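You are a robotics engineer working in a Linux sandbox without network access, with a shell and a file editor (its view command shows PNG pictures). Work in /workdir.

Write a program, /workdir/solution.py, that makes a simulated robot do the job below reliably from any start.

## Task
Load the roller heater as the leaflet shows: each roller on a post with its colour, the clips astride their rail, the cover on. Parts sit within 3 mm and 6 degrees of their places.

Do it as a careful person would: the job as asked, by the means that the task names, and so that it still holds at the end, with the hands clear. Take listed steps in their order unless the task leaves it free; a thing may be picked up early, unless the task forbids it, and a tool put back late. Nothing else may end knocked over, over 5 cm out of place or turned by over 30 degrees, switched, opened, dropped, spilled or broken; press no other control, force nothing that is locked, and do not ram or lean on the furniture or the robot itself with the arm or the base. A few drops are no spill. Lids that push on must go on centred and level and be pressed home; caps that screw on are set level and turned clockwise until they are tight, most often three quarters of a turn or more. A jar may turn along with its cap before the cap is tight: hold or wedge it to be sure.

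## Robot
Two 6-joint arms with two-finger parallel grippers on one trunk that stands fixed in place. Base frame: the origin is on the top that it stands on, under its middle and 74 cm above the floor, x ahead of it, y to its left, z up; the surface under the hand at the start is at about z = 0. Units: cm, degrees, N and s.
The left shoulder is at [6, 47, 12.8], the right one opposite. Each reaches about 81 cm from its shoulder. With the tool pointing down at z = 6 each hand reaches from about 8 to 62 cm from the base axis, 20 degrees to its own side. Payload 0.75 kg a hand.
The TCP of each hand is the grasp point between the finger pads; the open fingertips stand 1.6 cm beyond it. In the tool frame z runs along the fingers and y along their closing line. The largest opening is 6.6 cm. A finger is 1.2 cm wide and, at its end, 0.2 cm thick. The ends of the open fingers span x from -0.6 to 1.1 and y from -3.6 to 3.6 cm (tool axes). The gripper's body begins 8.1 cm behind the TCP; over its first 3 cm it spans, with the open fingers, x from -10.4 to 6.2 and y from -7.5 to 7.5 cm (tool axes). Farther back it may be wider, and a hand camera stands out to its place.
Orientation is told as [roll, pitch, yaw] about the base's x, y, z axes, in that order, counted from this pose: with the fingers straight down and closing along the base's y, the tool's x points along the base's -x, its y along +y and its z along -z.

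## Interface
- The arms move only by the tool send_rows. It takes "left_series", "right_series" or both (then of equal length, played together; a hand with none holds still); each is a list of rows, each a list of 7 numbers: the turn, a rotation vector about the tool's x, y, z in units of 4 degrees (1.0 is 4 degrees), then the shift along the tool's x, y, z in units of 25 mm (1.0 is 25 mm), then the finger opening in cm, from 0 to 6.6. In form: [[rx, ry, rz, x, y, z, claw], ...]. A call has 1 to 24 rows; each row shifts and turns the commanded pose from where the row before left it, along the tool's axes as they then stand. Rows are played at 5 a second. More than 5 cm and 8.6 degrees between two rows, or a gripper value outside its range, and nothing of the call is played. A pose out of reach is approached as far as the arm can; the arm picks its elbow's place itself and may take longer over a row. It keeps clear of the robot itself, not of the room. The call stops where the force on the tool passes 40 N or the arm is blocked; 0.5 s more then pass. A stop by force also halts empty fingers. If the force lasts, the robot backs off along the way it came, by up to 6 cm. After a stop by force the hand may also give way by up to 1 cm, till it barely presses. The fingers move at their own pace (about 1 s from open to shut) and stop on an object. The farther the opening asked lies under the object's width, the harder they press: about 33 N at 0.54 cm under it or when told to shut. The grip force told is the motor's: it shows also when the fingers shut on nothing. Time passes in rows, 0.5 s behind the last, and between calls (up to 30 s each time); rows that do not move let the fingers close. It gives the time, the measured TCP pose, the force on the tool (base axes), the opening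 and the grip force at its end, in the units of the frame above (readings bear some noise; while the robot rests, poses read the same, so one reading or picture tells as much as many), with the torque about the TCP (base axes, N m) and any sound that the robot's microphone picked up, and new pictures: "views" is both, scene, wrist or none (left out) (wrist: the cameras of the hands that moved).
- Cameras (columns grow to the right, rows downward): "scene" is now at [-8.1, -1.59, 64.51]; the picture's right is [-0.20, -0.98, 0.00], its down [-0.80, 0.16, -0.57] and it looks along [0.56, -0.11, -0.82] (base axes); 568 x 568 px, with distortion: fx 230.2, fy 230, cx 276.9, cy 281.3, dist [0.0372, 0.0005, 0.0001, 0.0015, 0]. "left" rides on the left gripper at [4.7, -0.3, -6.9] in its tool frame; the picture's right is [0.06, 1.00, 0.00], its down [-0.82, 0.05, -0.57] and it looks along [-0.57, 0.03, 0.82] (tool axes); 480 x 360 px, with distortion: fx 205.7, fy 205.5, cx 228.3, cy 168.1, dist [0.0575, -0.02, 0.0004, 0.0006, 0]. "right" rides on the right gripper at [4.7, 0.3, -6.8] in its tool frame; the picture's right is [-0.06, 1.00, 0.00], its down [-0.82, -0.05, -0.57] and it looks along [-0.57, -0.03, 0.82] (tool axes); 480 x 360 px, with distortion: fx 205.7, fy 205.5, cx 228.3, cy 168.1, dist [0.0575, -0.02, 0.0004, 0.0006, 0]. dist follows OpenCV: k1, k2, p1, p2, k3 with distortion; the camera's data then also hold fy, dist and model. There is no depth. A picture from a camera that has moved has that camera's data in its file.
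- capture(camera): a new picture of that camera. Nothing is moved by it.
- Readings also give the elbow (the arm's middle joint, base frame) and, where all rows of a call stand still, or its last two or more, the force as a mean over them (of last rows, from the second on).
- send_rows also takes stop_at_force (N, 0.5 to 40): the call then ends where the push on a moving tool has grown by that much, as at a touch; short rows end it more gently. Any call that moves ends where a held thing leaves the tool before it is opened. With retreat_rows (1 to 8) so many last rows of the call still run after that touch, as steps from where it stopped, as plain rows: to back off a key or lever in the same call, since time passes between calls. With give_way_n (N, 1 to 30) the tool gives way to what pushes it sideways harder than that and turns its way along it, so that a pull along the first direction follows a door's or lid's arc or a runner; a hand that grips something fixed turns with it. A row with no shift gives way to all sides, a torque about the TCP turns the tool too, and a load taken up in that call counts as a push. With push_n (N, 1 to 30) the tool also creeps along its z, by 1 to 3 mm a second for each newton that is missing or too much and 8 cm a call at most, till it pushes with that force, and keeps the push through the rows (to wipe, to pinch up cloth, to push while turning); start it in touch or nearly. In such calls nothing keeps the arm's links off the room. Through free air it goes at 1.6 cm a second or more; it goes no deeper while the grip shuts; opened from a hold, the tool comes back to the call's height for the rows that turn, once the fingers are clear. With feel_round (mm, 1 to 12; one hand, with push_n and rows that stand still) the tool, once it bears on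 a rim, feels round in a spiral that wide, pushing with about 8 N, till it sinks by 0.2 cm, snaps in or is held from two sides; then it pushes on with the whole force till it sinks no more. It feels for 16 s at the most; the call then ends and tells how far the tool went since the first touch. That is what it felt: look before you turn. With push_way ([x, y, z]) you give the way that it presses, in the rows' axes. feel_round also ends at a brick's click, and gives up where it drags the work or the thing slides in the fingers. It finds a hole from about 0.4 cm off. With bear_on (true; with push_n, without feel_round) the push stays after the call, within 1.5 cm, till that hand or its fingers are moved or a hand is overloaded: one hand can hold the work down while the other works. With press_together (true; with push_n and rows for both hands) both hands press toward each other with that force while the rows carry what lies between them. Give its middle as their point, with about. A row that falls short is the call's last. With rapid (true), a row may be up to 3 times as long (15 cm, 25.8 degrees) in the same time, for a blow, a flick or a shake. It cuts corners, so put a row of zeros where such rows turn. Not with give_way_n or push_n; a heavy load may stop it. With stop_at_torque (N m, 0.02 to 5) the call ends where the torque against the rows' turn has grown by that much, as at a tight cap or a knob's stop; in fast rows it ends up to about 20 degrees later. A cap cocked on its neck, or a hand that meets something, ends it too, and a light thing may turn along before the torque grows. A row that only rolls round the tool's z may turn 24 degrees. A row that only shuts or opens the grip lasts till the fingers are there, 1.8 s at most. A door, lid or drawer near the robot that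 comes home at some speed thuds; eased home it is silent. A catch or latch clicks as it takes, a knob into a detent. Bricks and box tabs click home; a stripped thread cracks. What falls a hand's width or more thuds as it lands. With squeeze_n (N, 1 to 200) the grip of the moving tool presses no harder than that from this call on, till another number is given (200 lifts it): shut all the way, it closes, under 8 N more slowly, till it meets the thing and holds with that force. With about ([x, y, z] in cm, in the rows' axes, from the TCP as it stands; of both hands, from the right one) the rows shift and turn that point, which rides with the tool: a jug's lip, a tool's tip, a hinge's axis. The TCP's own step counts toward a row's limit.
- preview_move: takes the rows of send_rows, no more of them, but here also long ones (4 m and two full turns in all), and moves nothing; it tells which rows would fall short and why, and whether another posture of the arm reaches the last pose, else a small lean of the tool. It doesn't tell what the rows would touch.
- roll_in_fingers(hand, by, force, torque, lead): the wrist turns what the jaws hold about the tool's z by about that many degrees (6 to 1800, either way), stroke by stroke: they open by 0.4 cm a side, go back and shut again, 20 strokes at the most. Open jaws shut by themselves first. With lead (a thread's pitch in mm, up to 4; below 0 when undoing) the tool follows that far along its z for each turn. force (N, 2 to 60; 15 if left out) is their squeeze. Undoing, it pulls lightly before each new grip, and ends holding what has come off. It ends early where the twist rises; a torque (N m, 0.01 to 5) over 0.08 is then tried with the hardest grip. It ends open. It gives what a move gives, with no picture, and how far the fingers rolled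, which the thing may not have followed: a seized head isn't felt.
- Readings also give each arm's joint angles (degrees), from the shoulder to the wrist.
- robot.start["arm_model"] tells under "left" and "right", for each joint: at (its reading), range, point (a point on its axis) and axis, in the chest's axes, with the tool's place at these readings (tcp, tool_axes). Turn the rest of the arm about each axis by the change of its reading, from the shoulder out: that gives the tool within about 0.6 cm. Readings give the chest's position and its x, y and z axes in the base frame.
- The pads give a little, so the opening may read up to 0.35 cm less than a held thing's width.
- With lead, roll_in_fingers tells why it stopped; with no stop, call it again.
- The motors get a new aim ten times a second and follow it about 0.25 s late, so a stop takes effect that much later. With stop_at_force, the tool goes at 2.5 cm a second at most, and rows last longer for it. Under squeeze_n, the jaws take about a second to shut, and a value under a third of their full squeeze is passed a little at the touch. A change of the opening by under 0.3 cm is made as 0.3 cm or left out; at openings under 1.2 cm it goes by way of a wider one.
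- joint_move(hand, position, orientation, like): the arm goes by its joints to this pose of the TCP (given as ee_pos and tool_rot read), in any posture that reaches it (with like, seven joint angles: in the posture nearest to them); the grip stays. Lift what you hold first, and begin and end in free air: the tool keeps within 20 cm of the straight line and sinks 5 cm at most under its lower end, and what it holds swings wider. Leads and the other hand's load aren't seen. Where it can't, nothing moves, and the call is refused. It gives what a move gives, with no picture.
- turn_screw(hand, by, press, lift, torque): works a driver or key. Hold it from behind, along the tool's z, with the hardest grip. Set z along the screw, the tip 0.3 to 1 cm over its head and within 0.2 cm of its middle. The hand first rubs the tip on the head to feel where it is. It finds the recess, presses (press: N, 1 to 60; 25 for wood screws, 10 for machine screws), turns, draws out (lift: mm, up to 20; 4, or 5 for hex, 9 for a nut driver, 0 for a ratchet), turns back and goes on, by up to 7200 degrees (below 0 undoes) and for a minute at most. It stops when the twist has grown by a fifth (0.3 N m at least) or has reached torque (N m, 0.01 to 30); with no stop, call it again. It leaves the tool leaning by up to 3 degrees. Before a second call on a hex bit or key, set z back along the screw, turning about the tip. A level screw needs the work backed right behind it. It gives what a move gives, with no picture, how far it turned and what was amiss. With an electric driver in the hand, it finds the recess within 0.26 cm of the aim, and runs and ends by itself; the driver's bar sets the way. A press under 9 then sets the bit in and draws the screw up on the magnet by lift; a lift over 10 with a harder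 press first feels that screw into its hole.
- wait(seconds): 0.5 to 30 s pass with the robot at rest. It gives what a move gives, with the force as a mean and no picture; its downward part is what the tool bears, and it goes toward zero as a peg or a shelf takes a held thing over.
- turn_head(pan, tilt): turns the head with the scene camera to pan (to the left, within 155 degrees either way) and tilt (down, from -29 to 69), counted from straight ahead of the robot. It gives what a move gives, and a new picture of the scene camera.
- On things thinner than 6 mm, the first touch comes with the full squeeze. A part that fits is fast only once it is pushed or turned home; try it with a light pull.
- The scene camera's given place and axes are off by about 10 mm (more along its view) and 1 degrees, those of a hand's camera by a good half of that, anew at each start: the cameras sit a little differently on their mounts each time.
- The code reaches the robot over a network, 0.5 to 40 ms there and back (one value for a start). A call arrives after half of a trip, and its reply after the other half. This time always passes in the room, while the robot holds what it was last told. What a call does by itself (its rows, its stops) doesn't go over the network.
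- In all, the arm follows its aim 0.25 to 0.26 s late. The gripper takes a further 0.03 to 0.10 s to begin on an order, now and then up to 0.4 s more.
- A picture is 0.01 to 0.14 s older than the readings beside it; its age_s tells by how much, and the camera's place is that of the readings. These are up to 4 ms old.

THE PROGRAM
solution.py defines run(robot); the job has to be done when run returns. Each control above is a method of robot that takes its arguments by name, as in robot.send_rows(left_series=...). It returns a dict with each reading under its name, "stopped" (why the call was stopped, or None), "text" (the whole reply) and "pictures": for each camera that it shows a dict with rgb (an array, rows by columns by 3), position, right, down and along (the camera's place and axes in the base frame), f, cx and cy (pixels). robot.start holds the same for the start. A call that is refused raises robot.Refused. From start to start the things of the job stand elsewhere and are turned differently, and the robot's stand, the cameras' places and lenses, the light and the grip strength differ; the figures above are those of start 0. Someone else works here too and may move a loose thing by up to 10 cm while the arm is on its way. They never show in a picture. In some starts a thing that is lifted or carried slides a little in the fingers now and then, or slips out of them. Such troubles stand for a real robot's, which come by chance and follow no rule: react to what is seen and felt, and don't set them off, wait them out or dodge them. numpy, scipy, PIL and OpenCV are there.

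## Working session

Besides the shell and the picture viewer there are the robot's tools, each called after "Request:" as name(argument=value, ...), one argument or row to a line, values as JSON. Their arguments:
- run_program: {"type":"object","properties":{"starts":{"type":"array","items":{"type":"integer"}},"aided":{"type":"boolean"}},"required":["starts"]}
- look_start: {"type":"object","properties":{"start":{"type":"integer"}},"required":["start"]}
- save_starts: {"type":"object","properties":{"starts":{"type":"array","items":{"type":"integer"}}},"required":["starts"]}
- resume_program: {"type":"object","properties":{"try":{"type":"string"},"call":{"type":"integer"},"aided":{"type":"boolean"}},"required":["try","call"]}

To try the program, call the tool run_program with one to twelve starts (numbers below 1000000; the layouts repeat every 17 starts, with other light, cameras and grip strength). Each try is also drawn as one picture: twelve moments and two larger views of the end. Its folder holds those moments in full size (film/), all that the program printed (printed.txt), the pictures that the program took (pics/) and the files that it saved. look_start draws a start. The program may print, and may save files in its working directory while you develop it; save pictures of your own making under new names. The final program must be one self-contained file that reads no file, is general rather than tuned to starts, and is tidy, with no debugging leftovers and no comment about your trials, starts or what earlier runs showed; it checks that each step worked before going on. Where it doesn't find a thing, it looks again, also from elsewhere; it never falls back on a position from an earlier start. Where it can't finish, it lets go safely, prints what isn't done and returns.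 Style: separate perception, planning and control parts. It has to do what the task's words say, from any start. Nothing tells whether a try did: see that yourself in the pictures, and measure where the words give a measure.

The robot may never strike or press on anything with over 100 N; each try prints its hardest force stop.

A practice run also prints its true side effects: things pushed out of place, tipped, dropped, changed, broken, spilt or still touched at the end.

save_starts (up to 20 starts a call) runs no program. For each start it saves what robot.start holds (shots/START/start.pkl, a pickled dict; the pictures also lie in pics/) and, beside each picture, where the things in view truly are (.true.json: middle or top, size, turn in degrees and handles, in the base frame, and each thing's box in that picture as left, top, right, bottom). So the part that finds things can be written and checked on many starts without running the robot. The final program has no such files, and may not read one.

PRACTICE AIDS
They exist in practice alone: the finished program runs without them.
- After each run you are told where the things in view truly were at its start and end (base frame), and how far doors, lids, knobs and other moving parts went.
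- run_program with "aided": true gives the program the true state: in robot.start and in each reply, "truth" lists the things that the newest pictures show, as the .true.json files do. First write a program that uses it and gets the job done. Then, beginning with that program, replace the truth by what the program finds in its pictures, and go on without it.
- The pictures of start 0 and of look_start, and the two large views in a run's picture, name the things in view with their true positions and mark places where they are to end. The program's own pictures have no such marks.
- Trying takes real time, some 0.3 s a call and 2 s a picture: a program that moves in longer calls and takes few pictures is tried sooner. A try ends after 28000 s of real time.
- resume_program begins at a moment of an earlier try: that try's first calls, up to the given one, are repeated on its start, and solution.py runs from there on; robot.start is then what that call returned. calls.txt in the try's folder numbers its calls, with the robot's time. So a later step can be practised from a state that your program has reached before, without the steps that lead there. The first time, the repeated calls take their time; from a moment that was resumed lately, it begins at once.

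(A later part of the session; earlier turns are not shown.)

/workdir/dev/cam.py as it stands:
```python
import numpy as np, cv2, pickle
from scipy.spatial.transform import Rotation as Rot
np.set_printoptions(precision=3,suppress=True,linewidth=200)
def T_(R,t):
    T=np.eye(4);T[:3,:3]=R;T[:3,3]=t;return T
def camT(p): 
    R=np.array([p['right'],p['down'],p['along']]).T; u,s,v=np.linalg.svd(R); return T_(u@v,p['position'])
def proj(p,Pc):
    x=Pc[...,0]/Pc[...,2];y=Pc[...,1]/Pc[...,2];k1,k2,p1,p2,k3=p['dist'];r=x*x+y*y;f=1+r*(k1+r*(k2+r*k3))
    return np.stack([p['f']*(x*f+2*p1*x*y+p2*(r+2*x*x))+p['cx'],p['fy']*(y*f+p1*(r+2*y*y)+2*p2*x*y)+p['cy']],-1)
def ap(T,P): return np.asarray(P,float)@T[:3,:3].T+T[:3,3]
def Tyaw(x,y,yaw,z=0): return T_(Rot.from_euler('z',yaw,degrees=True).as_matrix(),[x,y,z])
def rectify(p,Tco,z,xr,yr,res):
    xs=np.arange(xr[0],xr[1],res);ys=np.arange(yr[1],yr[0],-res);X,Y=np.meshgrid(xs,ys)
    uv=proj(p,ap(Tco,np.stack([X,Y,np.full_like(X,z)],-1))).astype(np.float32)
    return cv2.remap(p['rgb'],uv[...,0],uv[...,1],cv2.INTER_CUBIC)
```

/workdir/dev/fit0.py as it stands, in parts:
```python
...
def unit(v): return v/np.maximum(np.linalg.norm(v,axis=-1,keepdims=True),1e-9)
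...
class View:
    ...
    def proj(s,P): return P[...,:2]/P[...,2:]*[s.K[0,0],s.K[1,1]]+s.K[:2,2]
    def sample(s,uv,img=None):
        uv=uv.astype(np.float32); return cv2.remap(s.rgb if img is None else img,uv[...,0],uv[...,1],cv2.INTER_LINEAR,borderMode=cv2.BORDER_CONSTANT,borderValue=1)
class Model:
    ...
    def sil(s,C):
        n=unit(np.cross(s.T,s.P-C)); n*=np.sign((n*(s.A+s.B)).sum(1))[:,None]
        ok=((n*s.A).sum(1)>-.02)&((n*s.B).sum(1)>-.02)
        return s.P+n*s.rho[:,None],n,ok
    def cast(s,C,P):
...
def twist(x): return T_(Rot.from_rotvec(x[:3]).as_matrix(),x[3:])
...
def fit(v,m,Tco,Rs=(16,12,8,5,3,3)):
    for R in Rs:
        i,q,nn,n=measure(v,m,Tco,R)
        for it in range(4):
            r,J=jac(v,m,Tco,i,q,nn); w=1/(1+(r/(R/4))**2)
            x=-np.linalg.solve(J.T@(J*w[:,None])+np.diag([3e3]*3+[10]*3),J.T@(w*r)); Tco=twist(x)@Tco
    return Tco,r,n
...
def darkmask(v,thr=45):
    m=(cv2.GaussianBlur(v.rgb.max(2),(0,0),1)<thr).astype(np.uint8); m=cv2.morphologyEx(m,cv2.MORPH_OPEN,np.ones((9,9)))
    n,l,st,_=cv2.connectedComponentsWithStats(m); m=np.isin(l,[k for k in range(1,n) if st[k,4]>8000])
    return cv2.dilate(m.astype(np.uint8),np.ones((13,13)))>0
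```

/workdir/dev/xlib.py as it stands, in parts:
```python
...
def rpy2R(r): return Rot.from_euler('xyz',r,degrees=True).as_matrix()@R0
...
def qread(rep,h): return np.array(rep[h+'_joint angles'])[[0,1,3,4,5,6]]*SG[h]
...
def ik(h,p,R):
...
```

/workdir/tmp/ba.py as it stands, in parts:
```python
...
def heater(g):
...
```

```bash
cd /workdir; cat > tmp/k.py <<'E'
import sys; sys.path.insert(0,'dev'); sys.path.insert(0,'tmp')
from fit0 import *; from mont import *; from ba import heater; import xlib as xl
G=pickle.load(open('tmp/ba.pkl','rb'))[0]; m=heater(G)
def coarse(v,m,Tco,R=40):
    C=np.linalg.inv(Tco)[:3,3]; P,n,ok=m.sil(C); Pc=ap(Tco,P); dl=(2.5*np.abs(Pc[:,2])/v.f)[:,None]
    a=m.cast(C,P-n*dl);b=m.cast(C,P+n*dl); ok&=(a==m.mat)&(b!=m.mat)&(Pc[:,2]>2)&(m.mat!='metal')
    uv=v.proj(Pc); nn=unit(v.proj(ap(Tco,P+.01*n))-uv); uv=uv[ok];nn=nn[ok];W=m.W[ok]
    d=np.stack(np.meshgrid(np.arange(-R,R+1,2.),np.arange(-R,R+1,2.)),-1).reshape(-1,2)
    L=uv[None]+d[:,None]; img=cv2.GaussianBlur(v.rgb,(0,0),1.5)
    g=((v.sample(L-3*nn,img)-v.sample(L+3*nn,img))*W).sum(2); g=np.clip(g,-25,25)*(v.sample(L,v.blind.astype(np.float32))<.5)
    k=d[np.argmax(g.sum(1))]; return twist(np.array([-k[1]/v.f,k[0]/v.f,0,0,0,0])*.9)@Tco
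out={}
for s in(0,2,4,7,9,13):
    L=pickle.load(open(f'runs/006_start{s}/log.pkl','rb'))
    for t,c,r in L:
        if t!='H': continue
        h=list(r['pictures'])[0]; p=r['pictures'][h]; a=[t for t in L[0][2]['truth'] if 'heater' in t['name']][0]; H=Tyaw(*a['centre'][:2],a['yaw'])
        v=View(p); v.blind|=darkmask(v); T,res,n=fit(v,m,coarse(v,m,np.linalg.inv(camT(p))@H),(12,10,8,5,3,3))
        out.setdefault((s,h),[]).append(dict(T=T,H=H,rep=camT(p),q=xl.qread(r,h),cmd=xl.ik(h,*c[h]),tool=T_(xl.rpy2R(r[h+'_tool_rot']),r[h+'_ee_pos']),good=(abs(res)<.7).sum()/n,n=n,F=r[h+'_wrist_force']))
pickle.dump(out,open('tmp/hid.pkl','wb'))
for k,D in out.items():
    e=[]
    for d in D:
        tr=d['H']@np.linalg.inv(d['T']); e.append([*(tr[:3,3]-d['rep'][:3,3]),*np.degrees(Rot.from_matrix(tr[:3,:3]@d['rep'][:3,:3].T).as_rotvec())])
    e=np.array(e); print(k,'good',round(min(d['good'] for d in D),2),'mean',e.mean(0).round(2),'sd',e.std(0).round(2))
E
time python3 tmp/k.py
```

```text
0 [27.29, 9.89, 28.15] [36.08, -21.23, 23.71] [-11.4, 55.1] [-8.1  -1.59 64.51] [0.0, 0.01, 12.81]
    roller heater [23.9, -9.5, 4.8] [27.0, 15.0, 9.6] 87.0 0 [0.0, 9.6] 
    large roller [48.6, 26.2, 3.7] [3.7, 3.7, 6.2] 151.0 0 [0.6, 6.8] 
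    large roller [38.9, 1.2, 3.1] [3.7, 3.7, 6.2] -33.0 0 [0.0, 6.2] 
    large roller [32.8, 19.0, 3.7] [3.7, 3.7, 6.2] -90.0 0 [0.6, 6.8] 
    large roller [26.3, 26.5, 3.7] [3.7, 3.7, 6.2] -90.0 0 [0.6, 6.8] 
    medium roller [47.5, 16.0, 3.7] [2.9, 2.9, 6.2] 78.0 0 [0.6, 6.8] 
    medium roller [35.8, 27.0, 3.7] [2.9, 2.9, 6.2] -90.0 0 [0.6, 6.8] 
    medium roller [28.5, 11.0, 3.7] [2.9, 2.9, 6.2] 177.0 0 [0.6, 6.8] 
    small roller [39.6, 22.2, 3.7] [2.3, 2.3, 6.2] -90.0 0 [0.6, 6.8] 
    small roller [26.9, 21.9, 3.7] [2.3, 2.3, 6.2] -180.0 0 [0.6, 6.8] 
    small roller [28.1, 17.5, 3.7] [2.3, 2.3, 6.2] -15.0 0 [0.6, 6.8] 
    roller clip [29.8, -33.5, 2.5] [2.5, 2.4, 3.8] -94.0 0 [0.6, 4.4] 
    roller clip [30.5, -39.8, 2.5] [2.5, 2.4, 3.8] 21.0 0 [0.6, 4.4] 
    roller clip [26.8, -45.5, 2.5] [2.5, 2.4, 3.8] -90.0 0 [0.6, 4.4] 
    roller clip [26.8, -51.5, 2.5] [2.5, 2.4, 3.8] -90.0 0 [0.6, 4.4] 
    clear roller cover [43.4, -42.5, 5.7] [26.6, 14.6, 10.2] -90.0 0 [0.6, 10.8] 
1 [32.17, 14.87, 23.63] [33.48, -11.57, 23.59] [-6.6, 62.0] [-8.91 -0.83 63.6 ] [0.01, 0.01, 12.81]
    roller heater [21.5, -6.7, 4.8] [27.0, 15.0, 9.6] 179.0 0 [0.0, 9.6] 
    large roller [36.7, 34.7, 3.7] [3.7, 3.7, 6.2] 126.0 0 [0.6, 6.8] 
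    large roller [34.8, 16.0, 3.7] [3.7, 3.7, 6.2] -90.0 0 [0.6, 6.8] 
    large roller [24.4, 24.4, 3.7] [3.7, 3.7, 6.2] -171.0 0 [0.6, 6.8] 
    large roller [21.3, 31.5, 3.7] [3.7, 3.7, 6.2] -90.0 0 [0.6, 6.8] 
    medium roller [41.2, 20.2, 3.7] [2.9, 2.9, 6.2] -139.0 0 [0.6, 6.8] 
    medium roller [30.8, 32.0, 3.7] [2.9, 2.9, 6.2] -90.0 0 [0.6, 6.8] 
    medium roller [23.7, 17.9, 3.7] [2.9, 2.9, 6.2] 125.0 0 [0.6, 6.8] 
    small roller [39.6, 14.7, 3.7] [2.3, 2.3, 6.2] -39.0 0 [0.6, 6.8] 
    small roller [37.8, 26.1, 3.7] [2.3, 2.3, 6.2] 30.0 0 [0.6, 6.8] 
    small roller [22.7, 9.3, 3.1] [2.3, 2.3, 6.2] 76.0 0 [0.0, 6.2] 
    roller clip [20.2, -31.0, 2.5] [2.5, 2.4, 3.8] -142.0 1 [0.6, 4.4] 
    roller clip [25.6, -35.8, 2.5] [2.5, 2.4, 3.8] -45.0 0 [0.6, 4.4] 
    roller clip [21.8, -40.5, 2.5] [2.5, 2.4, 3.8] -90.0 0 [0.6, 4.4] 
    roller clip [21.8, -46.5, 2.5] [2.5, 2.4, 3.8] -90.0 0 [0.6, 4.4] 
    clear roller cover [38.4, -37.5, 5.7] [26.6, 14.6, 10.2] -90.0 0 [0.6, 10.8] 
2 [33.59, 11.31, 23.55] [33.35, -11.96, 25.95] [-7.7, 59.9] [-8.63 -1.   63.87] [0.01, 0.0, 12.81]
    roller heater [23.7, -7.7, 4.8] [27.0, 15.0, 9.6] -155.0 0 [0.0, 9.6] 
    large roller [43.0, 20.6, 3.7] [3.7, 3.7, 6.2] 174.0 0 [0.6, 6.8] 
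    large roller [33.0, 15.5, 3.7] [3.7, 3.7, 6.2] -94.0 0 [0.6, 6.8] 
    large roller [25.3, 23.3, 3.7] [3.7, 3.7, 6.2] 107.0 0 [0.6, 6.8] 
    large roller [21.3, 31.5, 3.7] [3.7, 3.7, 6.2] -90.0 0 [0.6, 6.8] 
    medium roller [41.7, 26.0, 3.7] [2.9, 2.9, 6.2] 83.0 0 [0.6, 6.8] 
    medium roller [30.8, 32.0, 3.7] [2.9, 2.9, 6.2] -90.0 0 [0.6, 6.8] 
    medium roller [33.1, 8.5, 3.1] [2.9, 2.9, 6.2] 4.0 0 [0.0, 6.2] 
    small roller [42.1, 15.8, 3.7] [2.3, 2.3, 6.2] -90.0 0 [0.6, 6.8] 
    small roller [31.6, 25.2, 3.7] [2.3, 2.3, 6.2] -169.0 0 [0.6, 6.8] 
    small roller [25.1, 8.9, 3.1] [2.3, 2.3, 6.2] 72.0 0 [0.0, 6.2] 
    roller clip [26.7, -31.6, 2.5] [2.5, 2.4, 3.8] -125.0 0 [0.6, 4.4] 
    roller clip [25.1, -25.4, 2.5] [2.5, 2.4, 3.8] 135.0 0 [0.6, 4.4] 
    roller clip [21.8, -40.5, 2.5] [2.5, 2.4, 3.8] -90.0 0 [0.6, 4.4] 
    roller clip [21.8, -46.5, 2.5] [2.5, 2.4, 3.8] -90.0 0 [0.6, 4.4] 
    clear roller cover [38.4, -37.5, 5.7] [26.6, 14.6, 10.2] -90.0 0 [0.6, 10.8] 
3 [28.94, 20.46, 28.45] [34.78, -6.98, 23.46] [-4.0, 58.5] [-8.4  -0.53 64.04] [0.01, 0.0, 12.79]
    roller heater [28.3, -3.4, 4.8] [27.0, 15.0, 9.6] 165.0 0 [0.0, 9.6] 
    large roller [46.7, 39.6, 3.7] [3.7, 3.7, 6.2] -176.0 0 [0.6, 6.8] 
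    large roller [39.8, 21.0, 3.7] [3.7, 3.7, 6.2] -90.0 0 [0.6, 6.8] 
    large roller [34.1, 19.9, 3.7] [3.7, 3.7, 6.2] -67.0 0 [0.6, 6.8] 
    large roller [26.3, 36.5, 3.7] [3.7, 3.7, 6.2] -90.0 0 [0.6, 6.8] 
    medium roller [26.5, 30.6, 3.7] [2.9, 2.9, 6.2] -104.0 0 [0.6, 6.8] 
    medium roller [35.8, 37.0, 3.7] [2.9, 2.9, 6.2] -90.0 0 [0.6, 6.8] 
    medium roller [24.0, 24.2, 3.7] [2.9, 2.9, 6.2] -58.0 0 [0.6, 6.8] 
    small roller [48.0, 24.2, 3.7] [2.3, 2.3, 6.2] 74.0 0 [0.6, 6.8] 
    small roller [41.4, 39.8, 3.7] [2.3, 2.3, 6.2] 180.0 0 [0.6, 6.8] 
    small roller [37.4, 11.5, 3.1] [2.3, 2.3, 6.2] 135.0 0 [0.0, 6.2] 
    roller clip [24.3, -26.9, 2.5] [2.5, 2.4, 3.8] 29.0 0 [0.6, 4.4] 
    roller clip [30.4, -25.5, 2.5] [2.5, 2.4, 3.8] -29.0 0 [0.6, 4.4] 
    roller clip [26.1, -37.4, 2.5] [2.5, 2.4, 3.8] -106.0 0 [0.6, 4.4] 
    roller clip [23.0, -44.4, 2.5] [2.5, 2.4, 3.8] -140.0 0 [0.6, 4.4] 
    clear roller cover [42.3, -33.2, 5.7] [26.6, 14.6, 10.2] -93.0 0 [0.6, 10.8] 
4 [30.77, 17.58, 23.6] [28.38, -6.09, 27.09] [-4.9, 57.5] [-8.27 -0.67 64.18] [-0.0, 0.03, 12.79]
    roller heater [26.2, -2.2, 4.8] [27.0, 15.0, 9.6] -8.0 0 [0.0, 9.6] 
    large roller [46.3, 37.0, 3.7] [3.7, 3.7, 6.2] -90.0 0 [0.6, 6.8] 
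    large roller [38.7, 23.3, 3.7] [3.7, 3.7, 6.2] -136.0 0 [0.6, 6.8] 
    large roller [32.6, 26.3, 3.7] [3.7, 3.7, 6.2] 5.0 0 [0.6, 6.8] 
    large roller [26.3, 36.5, 3.7] [3.7, 3.7, 6.2] -90.0 0 [0.6, 6.8] 
    medium roller [46.9, 31.8, 3.7] [2.9, 2.9, 6.2] 138.0 0 [0.6, 6.8] 
    medium roller [35.8, 37.0, 3.7] [2.9, 2.9, 6.2] -90.0 0 [0.6, 6.8] 
    medium roller [26.3, 21.0, 3.7] [2.9, 2.9, 6.2] -90.0 0 [0.6, 6.8] 
    small roller [49.6, 20.1, 3.7] [2.3, 2.3, 6.2] -39.0 0 [0.6, 6.8] 
    small roller [40.9, 35.7, 3.7] [2.3, 2.3, 6.2] 107.0 0 [0.6, 6.8] 
    small roller [27.4, 28.9, 3.7] [2.3, 2.3, 6.2] 151.0 0 [0.6, 6.8] 
    roller clip [37.8, -16.8, 1.9] [2.5, 2.4, 3.8] 109.0 0 [0.0, 3.8] 
    roller clip [30.0, -25.6, 2.5] [2.5, 2.4, 3.8] -95.0 0 [0.6, 4.4] 
    roller clip [25.8, -38.2, 2.5] [2.5, 2.4, 3.8] -92.0 0 [0.6, 4.4] 
    roller clip [25.7, -44.2, 2.5] [2.5, 2.4, 3.8] -92.0 0 [0.6, 4.4] 
    clear roller cover [42.5, -35.7, 5.7] [26.6, 14.6, 10.2] -92.0 0 [0.6, 10.8] 
5 [31.74, 15.79, 26.18] [33.77, -10.5, 23.43] [-4.0, 64.1] [-9.18 -0.48 63.34] [-0.0, 0.01, 12.8]
    roller heater [30.5, -0.4, 4.8] [27.0, 15.0, 9.6] 142.0 0 [0.0, 9.6] 
    large roller [46.6, 29.3, 3.7] [3.7, 3.7, 6.2] -163.0 0 [0.6, 6.8] 
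    large roller [40.6, 18.5, 3.7] [3.7, 3.7, 6.2] -40.0 0 [0.6, 6.8] 
    large roller [35.6, 28.5, 3.7] [3.7, 3.7, 6.2] 129.0 0 [0.6, 6.8] 
    large roller [26.3, 36.5, 3.7] [3.7, 3.7, 6.2] -90.0 0 [0.6, 6.8] 
    medium roller [40.2, 39.9, 3.7] [2.9, 2.9, 6.2] -172.0 0 [0.6, 6.8] 
    medium roller [35.8, 37.0, 3.7] [2.9, 2.9, 6.2] -90.0 0 [0.6, 6.8] 
    medium roller [34.9, 18.7, 3.7] [2.9, 2.9, 6.2] -162.0 0 [0.6, 6.8] 
    small roller [49.2, 40.4, 3.7] [2.3, 2.3, 6.2] -45.0 0 [0.6, 6.8] 
    small roller [45.1, 34.8, 3.7] [2.3, 2.3, 6.2] 17.0 0 [0.6, 6.8] 
    small roller [28.5, 28.3, 3.7] [2.3, 2.3, 6.2] 5.0 0 [0.6, 6.8] 
    roller clip [23.6, -21.7, 2.5] [2.5, 2.4, 3.8] 146.0 0 [0.6, 4.4] 
    roller clip [32.0, -28.0, 2.5] [2.5, 2.4, 3.8] 133.0 0 [0.6, 4.4] 
    roller clip [26.4, -34.5, 2.5] [2.5, 2.4, 3.8] -91.0 0 [0.6, 4.4] 
    roller clip [26.3, -40.5, 2.5] [2.5, 2.4, 3.8] -91.0 0 [0.6, 4.4] 
    clear roller cover [43.0, -31.9, 5.7] [26.6, 14.6, 10.2] -91.0 0 [0.6, 10.8] 
6 [31.69, 15.86, 27.17] [33.19, -12.34, 23.57] [-2.8, 48.9] [-7.22 -0.44 65.43] [-0.0, -0.02, 12.79]
    roller heater [26.2, -0.1, 4.8] [27.0, 15.0, 9.6] 174.0 0 [0.0, 9.6] 
    large roller [47.2, 28.8, 3.7] [3.7, 3.7, 6.2] -174.0 0 [0.6, 6.8] 
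    large roller [33.1, 24.1, 3.7] [3.7, 3.7, 6.2] -1.0 0 [0.6, 6.8] 
    large roller [26.0, 26.6, 3.7] [3.7, 3.7, 6.2] -134.0 0 [0.6, 6.8] 
    large roller [26.3, 36.5, 3.7] [3.7, 3.7, 6.2] -90.0 0 [0.6, 6.8] 
    medium roller [40.8, 34.2, 3.7] [2.9, 2.9, 6.2] -76.0 0 [0.6, 6.8] 
    medium roller [35.8, 37.0, 3.7] [2.9, 2.9, 6.2] -90.0 0 [0.6, 6.8] 
    medium roller [31.6, 12.3, 3.1] [2.9, 2.9, 6.2] 83.0 0 [0.0, 6.2] 
    small roller [47.0, 18.3, 3.7] [2.3, 2.3, 6.2] -179.0 0 [0.6, 6.8] 
    small roller [42.7, 26.6, 3.7] [2.3, 2.3, 6.2] 2.0 0 [0.6, 6.8] 
    small roller [33.0, 18.6, 3.7] [2.3, 2.3, 6.2] 67.0 0 [0.6, 6.8] 
    roller clip [28.4, -14.6, 1.9] [2.5, 2.4, 3.8] 43.0 0 [0.0, 3.8] 
    roller clip [31.9, -22.4, 2.5] [2.5, 2.4, 3.8] 177.0 0 [0.6, 4.4] 
    roller clip [25.7, -32.1, 2.5] [2.5, 2.4, 3.8] 75.0 0 [0.6, 4.4] 
    roller clip [24.1, -39.0, 2.5] [2.5, 2.4, 3.8] -5.0 0 [0.6, 4.4] 
    clear roller cover [42.4, -33.8, 5.7] [26.6, 14.6, 10.2] -94.0 0 [0.6, 10.8] 
7 [31.3, 16.62, 23.51] [35.04, -5.3, 23.3] [-3.1, 58.2] [-8.35 -0.41 64.08] [0.01, -0.03, 12.8]
    roller heater [27.7, 0.2, 4.8] [27.0, 15.0, 9.6] -84.0 0 [0.0, 9.6] 
    large roller [48.0, 21.5, 3.7] [3.7, 3.7, 6.2] -150.0 0 [0.6, 6.8] 
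    large roller [35.0, 27.0, 3.7] [3.7, 3.7, 6.2] 174.0 0 [0.6, 6.8] 
    large roller [28.7, 29.4, 3.7] [3.7, 3.7, 6.2] -159.0 0 [0.6, 6.8] 
    large roller [26.3, 36.5, 3.7] [3.7, 3.7, 6.2] -90.0 0 [0.6, 6.8] 
    medium roller [47.4, 29.0, 3.7] [2.9, 2.9, 6.2] -157.0 0 [0.6, 6.8] 
    medium roller [35.8, 37.0, 3.7] [2.9, 2.9, 6.2] -90.0 0 [0.6, 6.8] 
    medium roller [26.3, 21.0, 3.7] [2.9, 2.9, 6.2] -90.0 0 [0.6, 6.8] 
    small roller [41.5, 35.3, 3.7] [2.3, 2.3, 6.2] -111.0 0 [0.6, 6.8] 
    small roller [47.2, 37.6, 3.7] [2.3, 2.3, 6.2] -49.0 0 [0.6, 6.8] 
    small roller [35.1, 20.5, 3.7] [2.3, 2.3, 6.2] 86.0 0 [0.6, 6.8] 
    roller clip [23.7, -21.7, 2.5] [2.5, 2.4, 3.8] 87.0 0 [0.6, 4.4] 
    roller clip [29.9, -29.6, 2.5] [2.5, 2.4, 3.8] 167.0 0 [0.6, 4.4] 
    roller clip [26.8, -35.5, 2.5] [2.5, 2.4, 3.8] -90.0 0 [0.6, 4.4] 
    roller clip [26.8, -41.5, 2.5] [2.5, 2.4, 3.8] -90.0 0 [0.6, 4.4] 
    clear roller cover [43.4, -32.5, 5.7] [26.6, 14.6, 10.2] -90.0 0 [0.6, 10.8] 
8 [30.76, 17.64, 23.55] [33.6, -11.18, 23.54] [-2.5, 50.9] [-7.44 -0.39 65.12] [-0.0, 0.02, 12.8]
    roller heater [29.6, -3.5, 4.8] [27.0, 15.0, 9.6] 9.0 0 [0.0, 9.6] 
    large roller [41.5, 35.1, 3.7] [3.7, 3.7, 6.2] -83.0 0 [0.6, 6.8] 
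    large roller [40.5, 23.8, 3.7] [3.7, 3.7, 6.2] -154.0 0 [0.6, 6.8] 
    large roller [31.6, 27.3, 3.7] [3.7, 3.7, 6.2] -36.0 0 [0.6, 6.8] 
    large roller [26.3, 36.5, 3.7] [3.7, 3.7, 6.2] -90.0 0 [0.6, 6.8] 
    medium roller [49.0, 21.4, 3.7] [2.9, 2.9, 6.2] 6.0 0 [0.6, 6.8] 
    medium roller [35.8, 37.0, 3.7] [2.9, 2.9, 6.2] -90.0 0 [0.6, 6.8] 
    medium roller [28.2, 18.5, 3.7] [2.9, 2.9, 6.2] -112.0 0 [0.6, 6.8] 
    small roller [52.7, 36.5, 3.1] [2.3, 2.3, 6.2] -46.0 0 [0.0, 6.2] 
    small roller [26.1, 30.2, 3.7] [2.3, 2.3, 6.2] 38.0 0 [0.6, 6.8] 
    small roller [28.0, 9.2, 3.1] [2.3, 2.3, 6.2] 87.0 0 [0.0, 6.2] 
    roller clip [31.4, -24.4, 2.5] [2.5, 2.4, 3.8] -114.0 0 [0.6, 4.4] 
    roller clip [24.5, -28.3, 2.5] [2.5, 2.4, 3.8] -12.0 0 [0.6, 4.4] 
    roller clip [26.8, -35.3, 2.5] [2.5, 2.4, 3.8] 5.0 0 [0.6, 4.4] 
    roller clip [26.0, -43.2, 2.5] [2.5, 2.4, 3.8] -91.0 0 [0.6, 4.4] 
    clear roller cover [42.7, -34.4, 5.7] [26.6, 14.6, 10.2] -91.0 0 [0.6, 10.8] 
9 [33.9, 10.35, 23.51] [34.54, -23.57, 26.12] [-14.5, 55.1] [-8.19 -2.02 64.51] [0.0, 0.01, 12.8]
    roller heater [24.3, -14.8, 4.8] [27.0, 15.0, 9.6] 9.0 0 [0.0, 9.6] 
    large roller [47.7, 24.8, 3.7] [3.7, 3.7, 6.2] -102.0 0 [0.6, 6.8] 
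    large roller [27.3, 4.0, 3.1] [3.7, 3.7, 6.2] 96.0 0 [0.0, 6.2] 
    large roller [27.8, 19.7, 3.7] [3.7, 3.7, 6.2] -7.0 0 [0.6, 6.8] 
    large roller [28.1, 28.4, 3.7] [3.7, 3.7, 6.2] -102.0 0 [0.6, 6.8] 
    medium roller [46.0, 16.4, 3.7] [2.9, 2.9, 6.2] -102.0 0 [0.6, 6.8] 
    medium roller [37.5, 26.9, 3.7] [2.9, 2.9, 6.2] -102.0 0 [0.6, 6.8] 
    medium roller [31.5, -1.5, 3.1] [2.9, 2.9, 6.2] 16.0 0 [0.0, 6.2] 
    small roller [43.7, 10.1, 3.7] [2.3, 2.3, 6.2] -129.0 0 [0.6, 6.8] 
    small roller [42.6, 21.7, 3.7] [2.3, 2.3, 6.2] -98.0 0 [0.6, 6.8] 
    small roller [40.0, 0.6, 3.1] [2.3, 2.3, 6.2] -27.0 0 [0.0, 6.2] 
    roller clip [24.1, -31.8, 2.5] [2.5, 2.4, 3.8] -125.0 0 [0.6, 4.4] 
    roller clip [32.0, -37.5, 2.5] [2.5, 2.4, 3.8] -153.0 0 [0.6, 4.4] 
    roller clip [19.2, -54.2, 1.9] [2.5, 2.4, 3.8] -88.0 0 [0.0, 3.8] 
    roller clip [24.9, -41.9, 2.5] [2.5, 2.4, 3.8] -11.0 0 [0.6, 4.4] 
    clear roller cover [43.4, -42.5, 5.7] [26.6, 14.6, 10.2] -90.0 0 [0.6, 10.8] 
10 [27.49, 22.35, 31.31] [39.69, -47.06, 30.81] [-3.1, 60.3] [-8.63 -0.39 63.81] [0.01, -0.01, 12.79]
    roller heater [30.2, 1.6, 4.8] [27.0, 15.0, 9.6] -8.0 0 [0.0, 9.6] 
    large roller [43.3, 37.4, 3.7] [3.7, 3.7, 6.2] -42.0 0 [0.6, 6.8] 
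    large roller [33.6, 22.6, 3.7] [3.7, 3.7, 6.2] -46.0 0 [0.6, 6.8] 
    large roller [32.8, 29.0, 3.7] [3.7, 3.7, 6.2] -90.0 0 [0.6, 6.8] 
    large roller [26.3, 36.5, 3.7] [3.7, 3.7, 6.2] -90.0 0 [0.6, 6.8] 
    medium roller [45.1, 25.7, 3.7] [2.9, 2.9, 6.2] -139.0 0 [0.6, 6.8] 
    medium roller [35.8, 37.0, 3.7] [2.9, 2.9, 6.2] -90.0 0 [0.6, 6.8] 
    medium roller [23.3, 20.9, 3.7] [2.9, 2.9, 6.2] -53.0 0 [0.6, 6.8] 
    small roller [50.4, 43.4, 3.1] [2.3, 2.3, 6.2] 75.0 0 [0.0, 6.2] 
    small roller [44.9, 31.9, 3.7] [2.3, 2.3, 6.2] 80.0 0 [0.6, 6.8] 
    small roller [28.2, 25.9, 3.7] [2.3, 2.3, 6.2] -108.0 0 [0.6, 6.8] 
    roller clip [32.4, -23.0, 2.5] [2.5, 2.4, 3.8] 100.0 0 [0.6, 4.4] 
    roller clip [41.5, -13.7, 1.9] [2.5, 2.4, 3.8] 147.0 0 [0.0, 3.8] 
    roller clip [26.8, -35.5, 2.5] [2.5, 2.4, 3.8] -90.0 0 [0.6, 4.4] 
    roller clip [18.4, -43.4, 1.9] [2.5, 2.4, 3.8] -9.0 0 [0.0, 3.8] 
    clear roller cover [43.4, -32.5, 5.7] [26.6, 14.6, 10.2] -90.0 0 [0.6, 10.8] 
11 [34.71, 7.02, 23.32] [30.22, -18.42, 25.69] [-10.6, 51.3] [-7.62 -1.57 65.05] [-0.0, -0.01, 12.8]
    roller heater [29.2, -11.1, 4.8] [27.0, 15.0, 9.6] -86.0 0 [0.0, 9.6] 
    large roller [45.2, 18.1, 3.7] [3.7, 3.7, 6.2] -29.0 0 [0.6, 6.8] 
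    large roller [39.8, 11.0, 3.7] [3.7, 3.7, 6.2] -90.0 0 [0.6, 6.8] 
    large roller [30.4, 17.0, 3.7] [3.7, 3.7, 6.2] -57.0 0 [0.6, 6.8] 
    large roller [26.3, 26.5, 3.7] [3.7, 3.7, 6.2] -90.0 0 [0.6, 6.8] 
    medium roller [40.6, 25.0, 3.7] [2.9, 2.9, 6.2] -151.0 0 [0.6, 6.8] 
    medium roller [35.8, 27.0, 3.7] [2.9, 2.9, 6.2] -90.0 0 [0.6, 6.8] 
    medium roller [24.1, 19.1, 3.7] [2.9, 2.9, 6.2] -136.0 0 [0.6, 6.8] 
    small roller [49.1, 10.9, 3.7] [2.3, 2.3, 6.2] -159.0 0 [0.6, 6.8] 
    small roller [45.8, 25.5, 3.7] [2.3, 2.3, 6.2] -102.0 0 [0.6, 6.8] 
    small roller [32.7, 11.2, 3.7] [2.3, 2.3, 6.2] -90.0 0 [0.6, 6.8] 
    roller clip [30.1, -30.2, 2.5] [2.5, 2.4, 3.8] -33.0 0 [0.6, 4.4] 
    roller clip [33.1, -40.6, 2.5] [2.5, 2.4, 3.8] -126.0 0 [0.6, 4.4] 
    roller clip [26.8, -45.5, 2.5] [2.5, 2.4, 3.8] -90.0 0 [0.6, 4.4] 
    roller clip [26.8, -51.5, 2.5] [2.5, 2.4, 3.8] -90.0 0 [0.6, 4.4] 
    clear roller cover [43.4, -42.5, 5.7] [26.6, 14.6, 10.2] -90.0 0 [0.6, 10.8] 
12 [34.9, 6.18, 23.48] [30.84, -17.45, 23.66] [-12.4, 51.3] [-7.67 -1.84 65.07] [0.0, -0.01, 12.8]
    roller heater [31.4, -14.7, 4.8] [27.0, 15.0, 9.6] -16.0 0 [0.0, 9.6] 
    large roller [46.6, 20.3, 3.7] [3.7, 3.7, 6.2] 117.0 0 [0.6, 6.8] 
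    large roller [39.8, 11.0, 3.7] [3.7, 3.7, 6.2] -90.0 0 [0.6, 6.8] 
    large roller [24.7, 16.2, 3.7] [3.7, 3.7, 6.2] 64.0 0 [0.6, 6.8] 
    large roller [26.3, 26.5, 3.7] [3.7, 3.7, 6.2] -90.0 0 [0.6, 6.8] 
    medium roller [31.7, 20.1, 3.7] [2.9, 2.9, 6.2] 99.0 0 [0.6, 6.8] 
    medium roller [35.8, 27.0, 3.7] [2.9, 2.9, 6.2] -90.0 0 [0.6, 6.8] 
    medium roller [30.4, 14.1, 3.7] [2.9, 2.9, 6.2] -27.0 0 [0.6, 6.8] 
    small roller [52.7, 13.7, 3.1] [2.3, 2.3, 6.2] 106.0 0 [0.0, 6.2] 
    small roller [39.8, 20.0, 3.7] [2.3, 2.3, 6.2] -90.0 0 [0.6, 6.8] 
    small roller [33.9, 8.3, 3.7] [2.3, 2.3, 6.2] -6.0 0 [0.6, 6.8] 
    roller clip [31.8, -34.4, 2.5] [2.5, 2.4, 3.8] 107.0 0 [0.6, 4.4] 
    roller clip [22.7, -37.9, 2.5] [2.5, 2.4, 3.8] 171.0 2 [0.6, 4.5] 
    roller clip [26.2, -45.0, 2.5] [2.5, 2.4, 3.8] -92.0 0 [0.6, 4.4] 
    roller clip [26.5, -53.9, 2.5] [2.5, 2.4, 3.8] 70.0 0 [0.6, 4.4] 
    clear roller cover [42.9, -42.4, 5.7] [26.6, 14.6, 10.2] -92.0 0 [0.6, 10.8] 
13 [31.37, 16.47, 23.63] [33.04, -12.8, 26.21] [-4.4, 61.3] [-8.79 -0.55 63.68] [-0.0, -0.01, 12.82]
    roller heater [32.7, 0.8, 4.8] [27.0, 15.0, 9.6] 148.0 0 [0.0, 9.6] 
    large roller [46.1, 33.2, 3.7] [3.7, 3.7, 6.2] -39.0 0 [0.6, 6.8] 
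    large roller [40.3, 22.5, 3.7] [3.7, 3.7, 6.2] 7.0 0 [0.6, 6.8] 
    large roller [32.8, 29.0, 3.7] [3.7, 3.7, 6.2] -90.0 0 [0.6, 6.8] 
    large roller [26.3, 36.5, 3.7] [3.7, 3.7, 6.2] -90.0 0 [0.6, 6.8] 
    medium roller [49.4, 26.3, 3.7] [2.9, 2.9, 6.2] 44.0 0 [0.6, 6.8] 
    medium roller [35.8, 37.0, 3.7] [2.9, 2.9, 6.2] -90.0 0 [0.6, 6.8] 
    medium roller [24.3, 18.0, 3.7] [2.9, 2.9, 6.2] -179.0 0 [0.6, 6.8] 
    small roller [40.8, 40.3, 3.7] [2.3, 2.3, 6.2] -95.0 0 [0.6, 6.8] 
    small roller [47.0, 18.6, 3.7] [2.3, 2.3, 6.2] 167.0 0 [0.6, 6.8] 
    small roller [23.3, 26.2, 3.7] [2.3, 2.3, 6.2] -173.0 0 [0.6, 6.8] 
    roller clip [25.7, -26.4, 2.5] [2.5, 2.4, 3.8] -2.0 0 [0.6, 4.4] 
    roller clip [33.3, -21.5, 2.5] [2.5, 2.4, 3.8] 4.0 0 [0.6, 4.4] 
    roller clip [26.9, -33.9, 2.5] [2.5, 2.4, 3.8] -94.0 0 [0.6, 4.4] 
    roller clip [23.9, -42.9, 2.5] [2.5, 2.4, 3.8] -45.0 0 [0.6, 4.4] 
    clear roller cover [43.4, -32.5, 5.7] [26.6, 14.6, 10.2] -90.0 0 [0.6, 10.8] 
14 [32.13, 14.97, 28.46] [33.57, -11.36, 23.48] [-2.6, 47.7] [-7.08 -0.42 65.61] [0.02, 0.01, 12.83]
    roller heater [32.8, -2.8, 4.8] [27.0, 15.0, 9.6] -2.0 0 [0.0, 9.6] 
    large roller [46.3, 33.7, 3.7] [3.7, 3.7, 6.2] 19.0 0 [0.6, 6.8] 
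    large roller [40.1, 23.0, 3.7] [3.7, 3.7, 6.2] 22.0 0 [0.6, 6.8] 
    large roller [38.6, 11.7, 3.1] [3.7, 3.7, 6.2] -163.0 0 [0.0, 6.2] 
    large roller [26.3, 36.5, 3.7] [3.7, 3.7, 6.2] -90.0 0 [0.6, 6.8] 
    medium roller [46.4, 25.7, 3.7] [2.9, 2.9, 6.2] 15.0 0 [0.6, 6.8] 
    medium roller [35.8, 37.0, 3.7] [2.9, 2.9, 6.2] -90.0 0 [0.6, 6.8] 
    medium roller [33.0, 11.8, 3.1] [2.9, 2.9, 6.2] -91.0 0 [0.0, 6.2] 
    small roller [46.4, 18.0, 3.7] [2.3, 2.3, 6.2] -173.0 0 [0.6, 6.8] 
    small roller [39.8, 30.0, 3.7] [2.3, 2.3, 6.2] -90.0 0 [0.6, 6.8] 
    small roller [32.7, 21.2, 3.7] [2.3, 2.3, 6.2] -90.0 0 [0.6, 6.8] 
    roller clip [23.6, -22.9, 2.5] [2.5, 2.4, 3.8] 165.0 0 [0.6, 4.4] 
    roller clip [32.7, -21.6, 2.5] [2.5, 2.4, 3.8] -151.0 0 [0.6, 4.4] 
    roller clip [26.8, -35.5, 2.5] [2.5, 2.4, 3.8] -90.0 0 [0.6, 4.4] 
    roller clip [24.3, -39.8, 2.5] [2.5, 2.4, 3.8] 144.0 0 [0.6, 4.4] 
    clear roller cover [43.4, -32.5, 5.7] [26.6, 14.6, 10.2] -90.0 0 [0.6, 10.8] 
15 [29.27, 19.91, 27.14] [34.08, -9.65, 23.51] [-3.6, 56.2] [-8.09 -0.5  64.36] [-0.0, 0.0, 12.8]
    roller heater [29.2, -0.3, 4.8] [27.0, 15.0, 9.6] -91.0 0 [0.0, 9.6] 
    large roller [47.0, 38.6, 3.7] [3.7, 3.7, 6.2] 67.0 0 [0.6, 6.8] 
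    large roller [41.8, 13.5, 3.1] [3.7, 3.7, 6.2] 60.0 0 [0.0, 6.2] 
    large roller [32.8, 29.0, 3.7] [3.7, 3.7, 6.2] -90.0 0 [0.6, 6.8] 
    large roller [26.3, 36.5, 3.7] [3.7, 3.7, 6.2] -90.0 0 [0.6, 6.8] 
    medium roller [47.9, 31.4, 3.7] [2.9, 2.9, 6.2] -173.0 0 [0.6, 6.8] 
    medium roller [35.8, 37.0, 3.7] [2.9, 2.9, 6.2] -90.0 0 [0.6, 6.8] 
    medium roller [27.7, 28.4, 3.7] [2.9, 2.9, 6.2] 161.0 0 [0.6, 6.8] 
    small roller [47.1, 20.8, 3.7] [2.3, 2.3, 6.2] -90.0 0 [0.6, 6.8] 
    small roller [41.1, 34.3, 3.7] [2.3, 2.3, 6.2] -129.0 0 [0.6, 6.8] 
    small roller [24.7, 21.3, 3.7] [2.3, 2.3, 6.2] 133.0 0 [0.6, 6.8] 
    roller clip [23.4, -20.8, 2.5] [2.5, 2.4, 3.8] 63.0 0 [0.6, 4.4] 
    roller clip [30.9, -24.0, 2.5] [2.5, 2.4, 3.8] -105.0 0 [0.6, 4.4] 
    roller clip [26.8, -35.5, 2.5] [2.5, 2.4, 3.8] -90.0 0 [0.6, 4.4] 
    roller clip [26.8, -41.5, 2.5] [2.5, 2.4, 3.8] -90.0 0 [0.6, 4.4] 
    clear roller cover [43.4, -32.5, 5.7] [26.6, 14.6, 10.2] -90.0 0 [0.6, 10.8] 
16 [34.13, 9.58, 25.86] [34.49, -23.73, 25.93] [-11.8, 51.4] [-7.67 -1.73 65.05] [0.02, 0.01, 12.81]
    roller heater [30.2, -9.9, 4.8] [27.0, 15.0, 9.6] -94.0 0 [0.0, 9.6] 
    large roller [43.5, 24.3, 3.7] [3.7, 3.7, 6.2] 23.0 0 [0.6, 6.8] 
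    large roller [40.6, 8.5, 3.7] [3.7, 3.7, 6.2] 5.0 0 [0.6, 6.8] 
    large roller [31.6, 16.4, 3.7] [3.7, 3.7, 6.2] 72.0 0 [0.6, 6.8] 
    large roller [26.3, 26.5, 3.7] [3.7, 3.7, 6.2] -90.0 0 [0.6, 6.8] 
    medium roller [24.5, 21.4, 3.7] [2.9, 2.9, 6.2] 117.0 0 [0.6, 6.8] 
    medium roller [35.8, 27.0, 3.7] [2.9, 2.9, 6.2] -90.0 0 [0.6, 6.8] 
    medium roller [23.7, 15.1, 3.7] [2.9, 2.9, 6.2] -77.0 0 [0.6, 6.8] 
    small roller [49.6, 9.2, 3.7] [2.3, 2.3, 6.2] 80.0 0 [0.6, 6.8] 
    small roller [42.0, 15.9, 3.7] [2.3, 2.3, 6.2] 147.0 0 [0.6, 6.8] 
    small roller [35.9, 11.3, 3.7] [2.3, 2.3, 6.2] 165.0 0 [0.6, 6.8] 
    roller clip [32.0, -35.7, 2.5] [2.5, 2.4, 3.8] 108.0 0 [0.6, 4.4] 
    roller clip [32.0, -40.7, 2.5] [2.5, 2.4, 3.8] -94.0 0 [0.6, 4.4] 
    roller clip [25.2, -47.6, 2.5] [2.5, 2.4, 3.8] 111.0 0 [0.6, 4.4] 
    roller clip [24.5, -53.3, 2.5] [2.5, 2.4, 3.8] -77.0 0 [0.6, 4.4] 
    clear roller cover [42.7, -42.3, 5.7] [26.6, 14.6, 10.2] -93.0 0 [0.6, 10.8] 
(0, 'right') good 0.72 mean [ 0.56  0.45 -0.46 -1.84 -1.44 -3.18] sd [0.68 0.47 0.17 0.41 0.7  0.17]
(0, 'left') good 0.78 mean [-0.64 -0.63 -0.08 -1.74  0.    0.87] sd [0.19 0.13 0.12 0.18 0.26 0.2 ]
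(2, 'right') good 0.76 mean [-0.01 -0.37  0.18  1.37  0.65  2.34] sd [0.58 0.59 0.13 0.37 0.69 0.26]
(2, 'left') good 0.14 mean [ 0.31  0.73  1.06  1.72  0.28 -1.98] sd [0.52 0.43 0.48 1.58 1.12 1.84]
(4, 'right') good 0.73 mean [ 0.   -0.25  0.41 -0.34  0.44  1.24] sd [0.1  0.18 0.05 0.45 0.26 0.07]
(4, 'left') good 0.72 mean [ 0.41  0.37  0.52 -1.16  1.61 -2.39] sd [0.1  0.13 0.12 0.47 0.54 0.19]
(7, 'right') good 0.77 mean [-0.2  -0.19 -0.02 -0.92 -1.06 -0.15] sd [0.49 0.54 0.18 0.15 0.39 0.23]
(7, 'left') good 0.74 mean [0.28 0.31 0.13 2.41 0.92 2.88] sd [0.4  0.4  0.11 0.57 0.51 0.13]
(9, 'right') good 0.12 mean [-0.07  0.26  0.17  0.52 -0.26 -6.52] sd [0.27 0.69 0.1  1.74 0.69 1.85]
(9, 'left') good 0.8 mean [-0.12  0.42  0.01 -0.36  2.26  4.87] sd [0.09 0.13 0.14 0.91 0.52 0.3 ]
(13, 'right') good 0.73 mean [ 0.69 -1.    0.64  1.6   4.03  1.19] sd [0.18 0.31 0.26 0.49 0.33 0.77]
(13, 'left') good 0.75 mean [-0.33  0.32  0.28 -2.56  2.68  0.56] sd [0.19 0.28 0.24 0.47 0.25 0.55]
real	0m28.902s
user	0m30.309s
sys	0m0.953s
```

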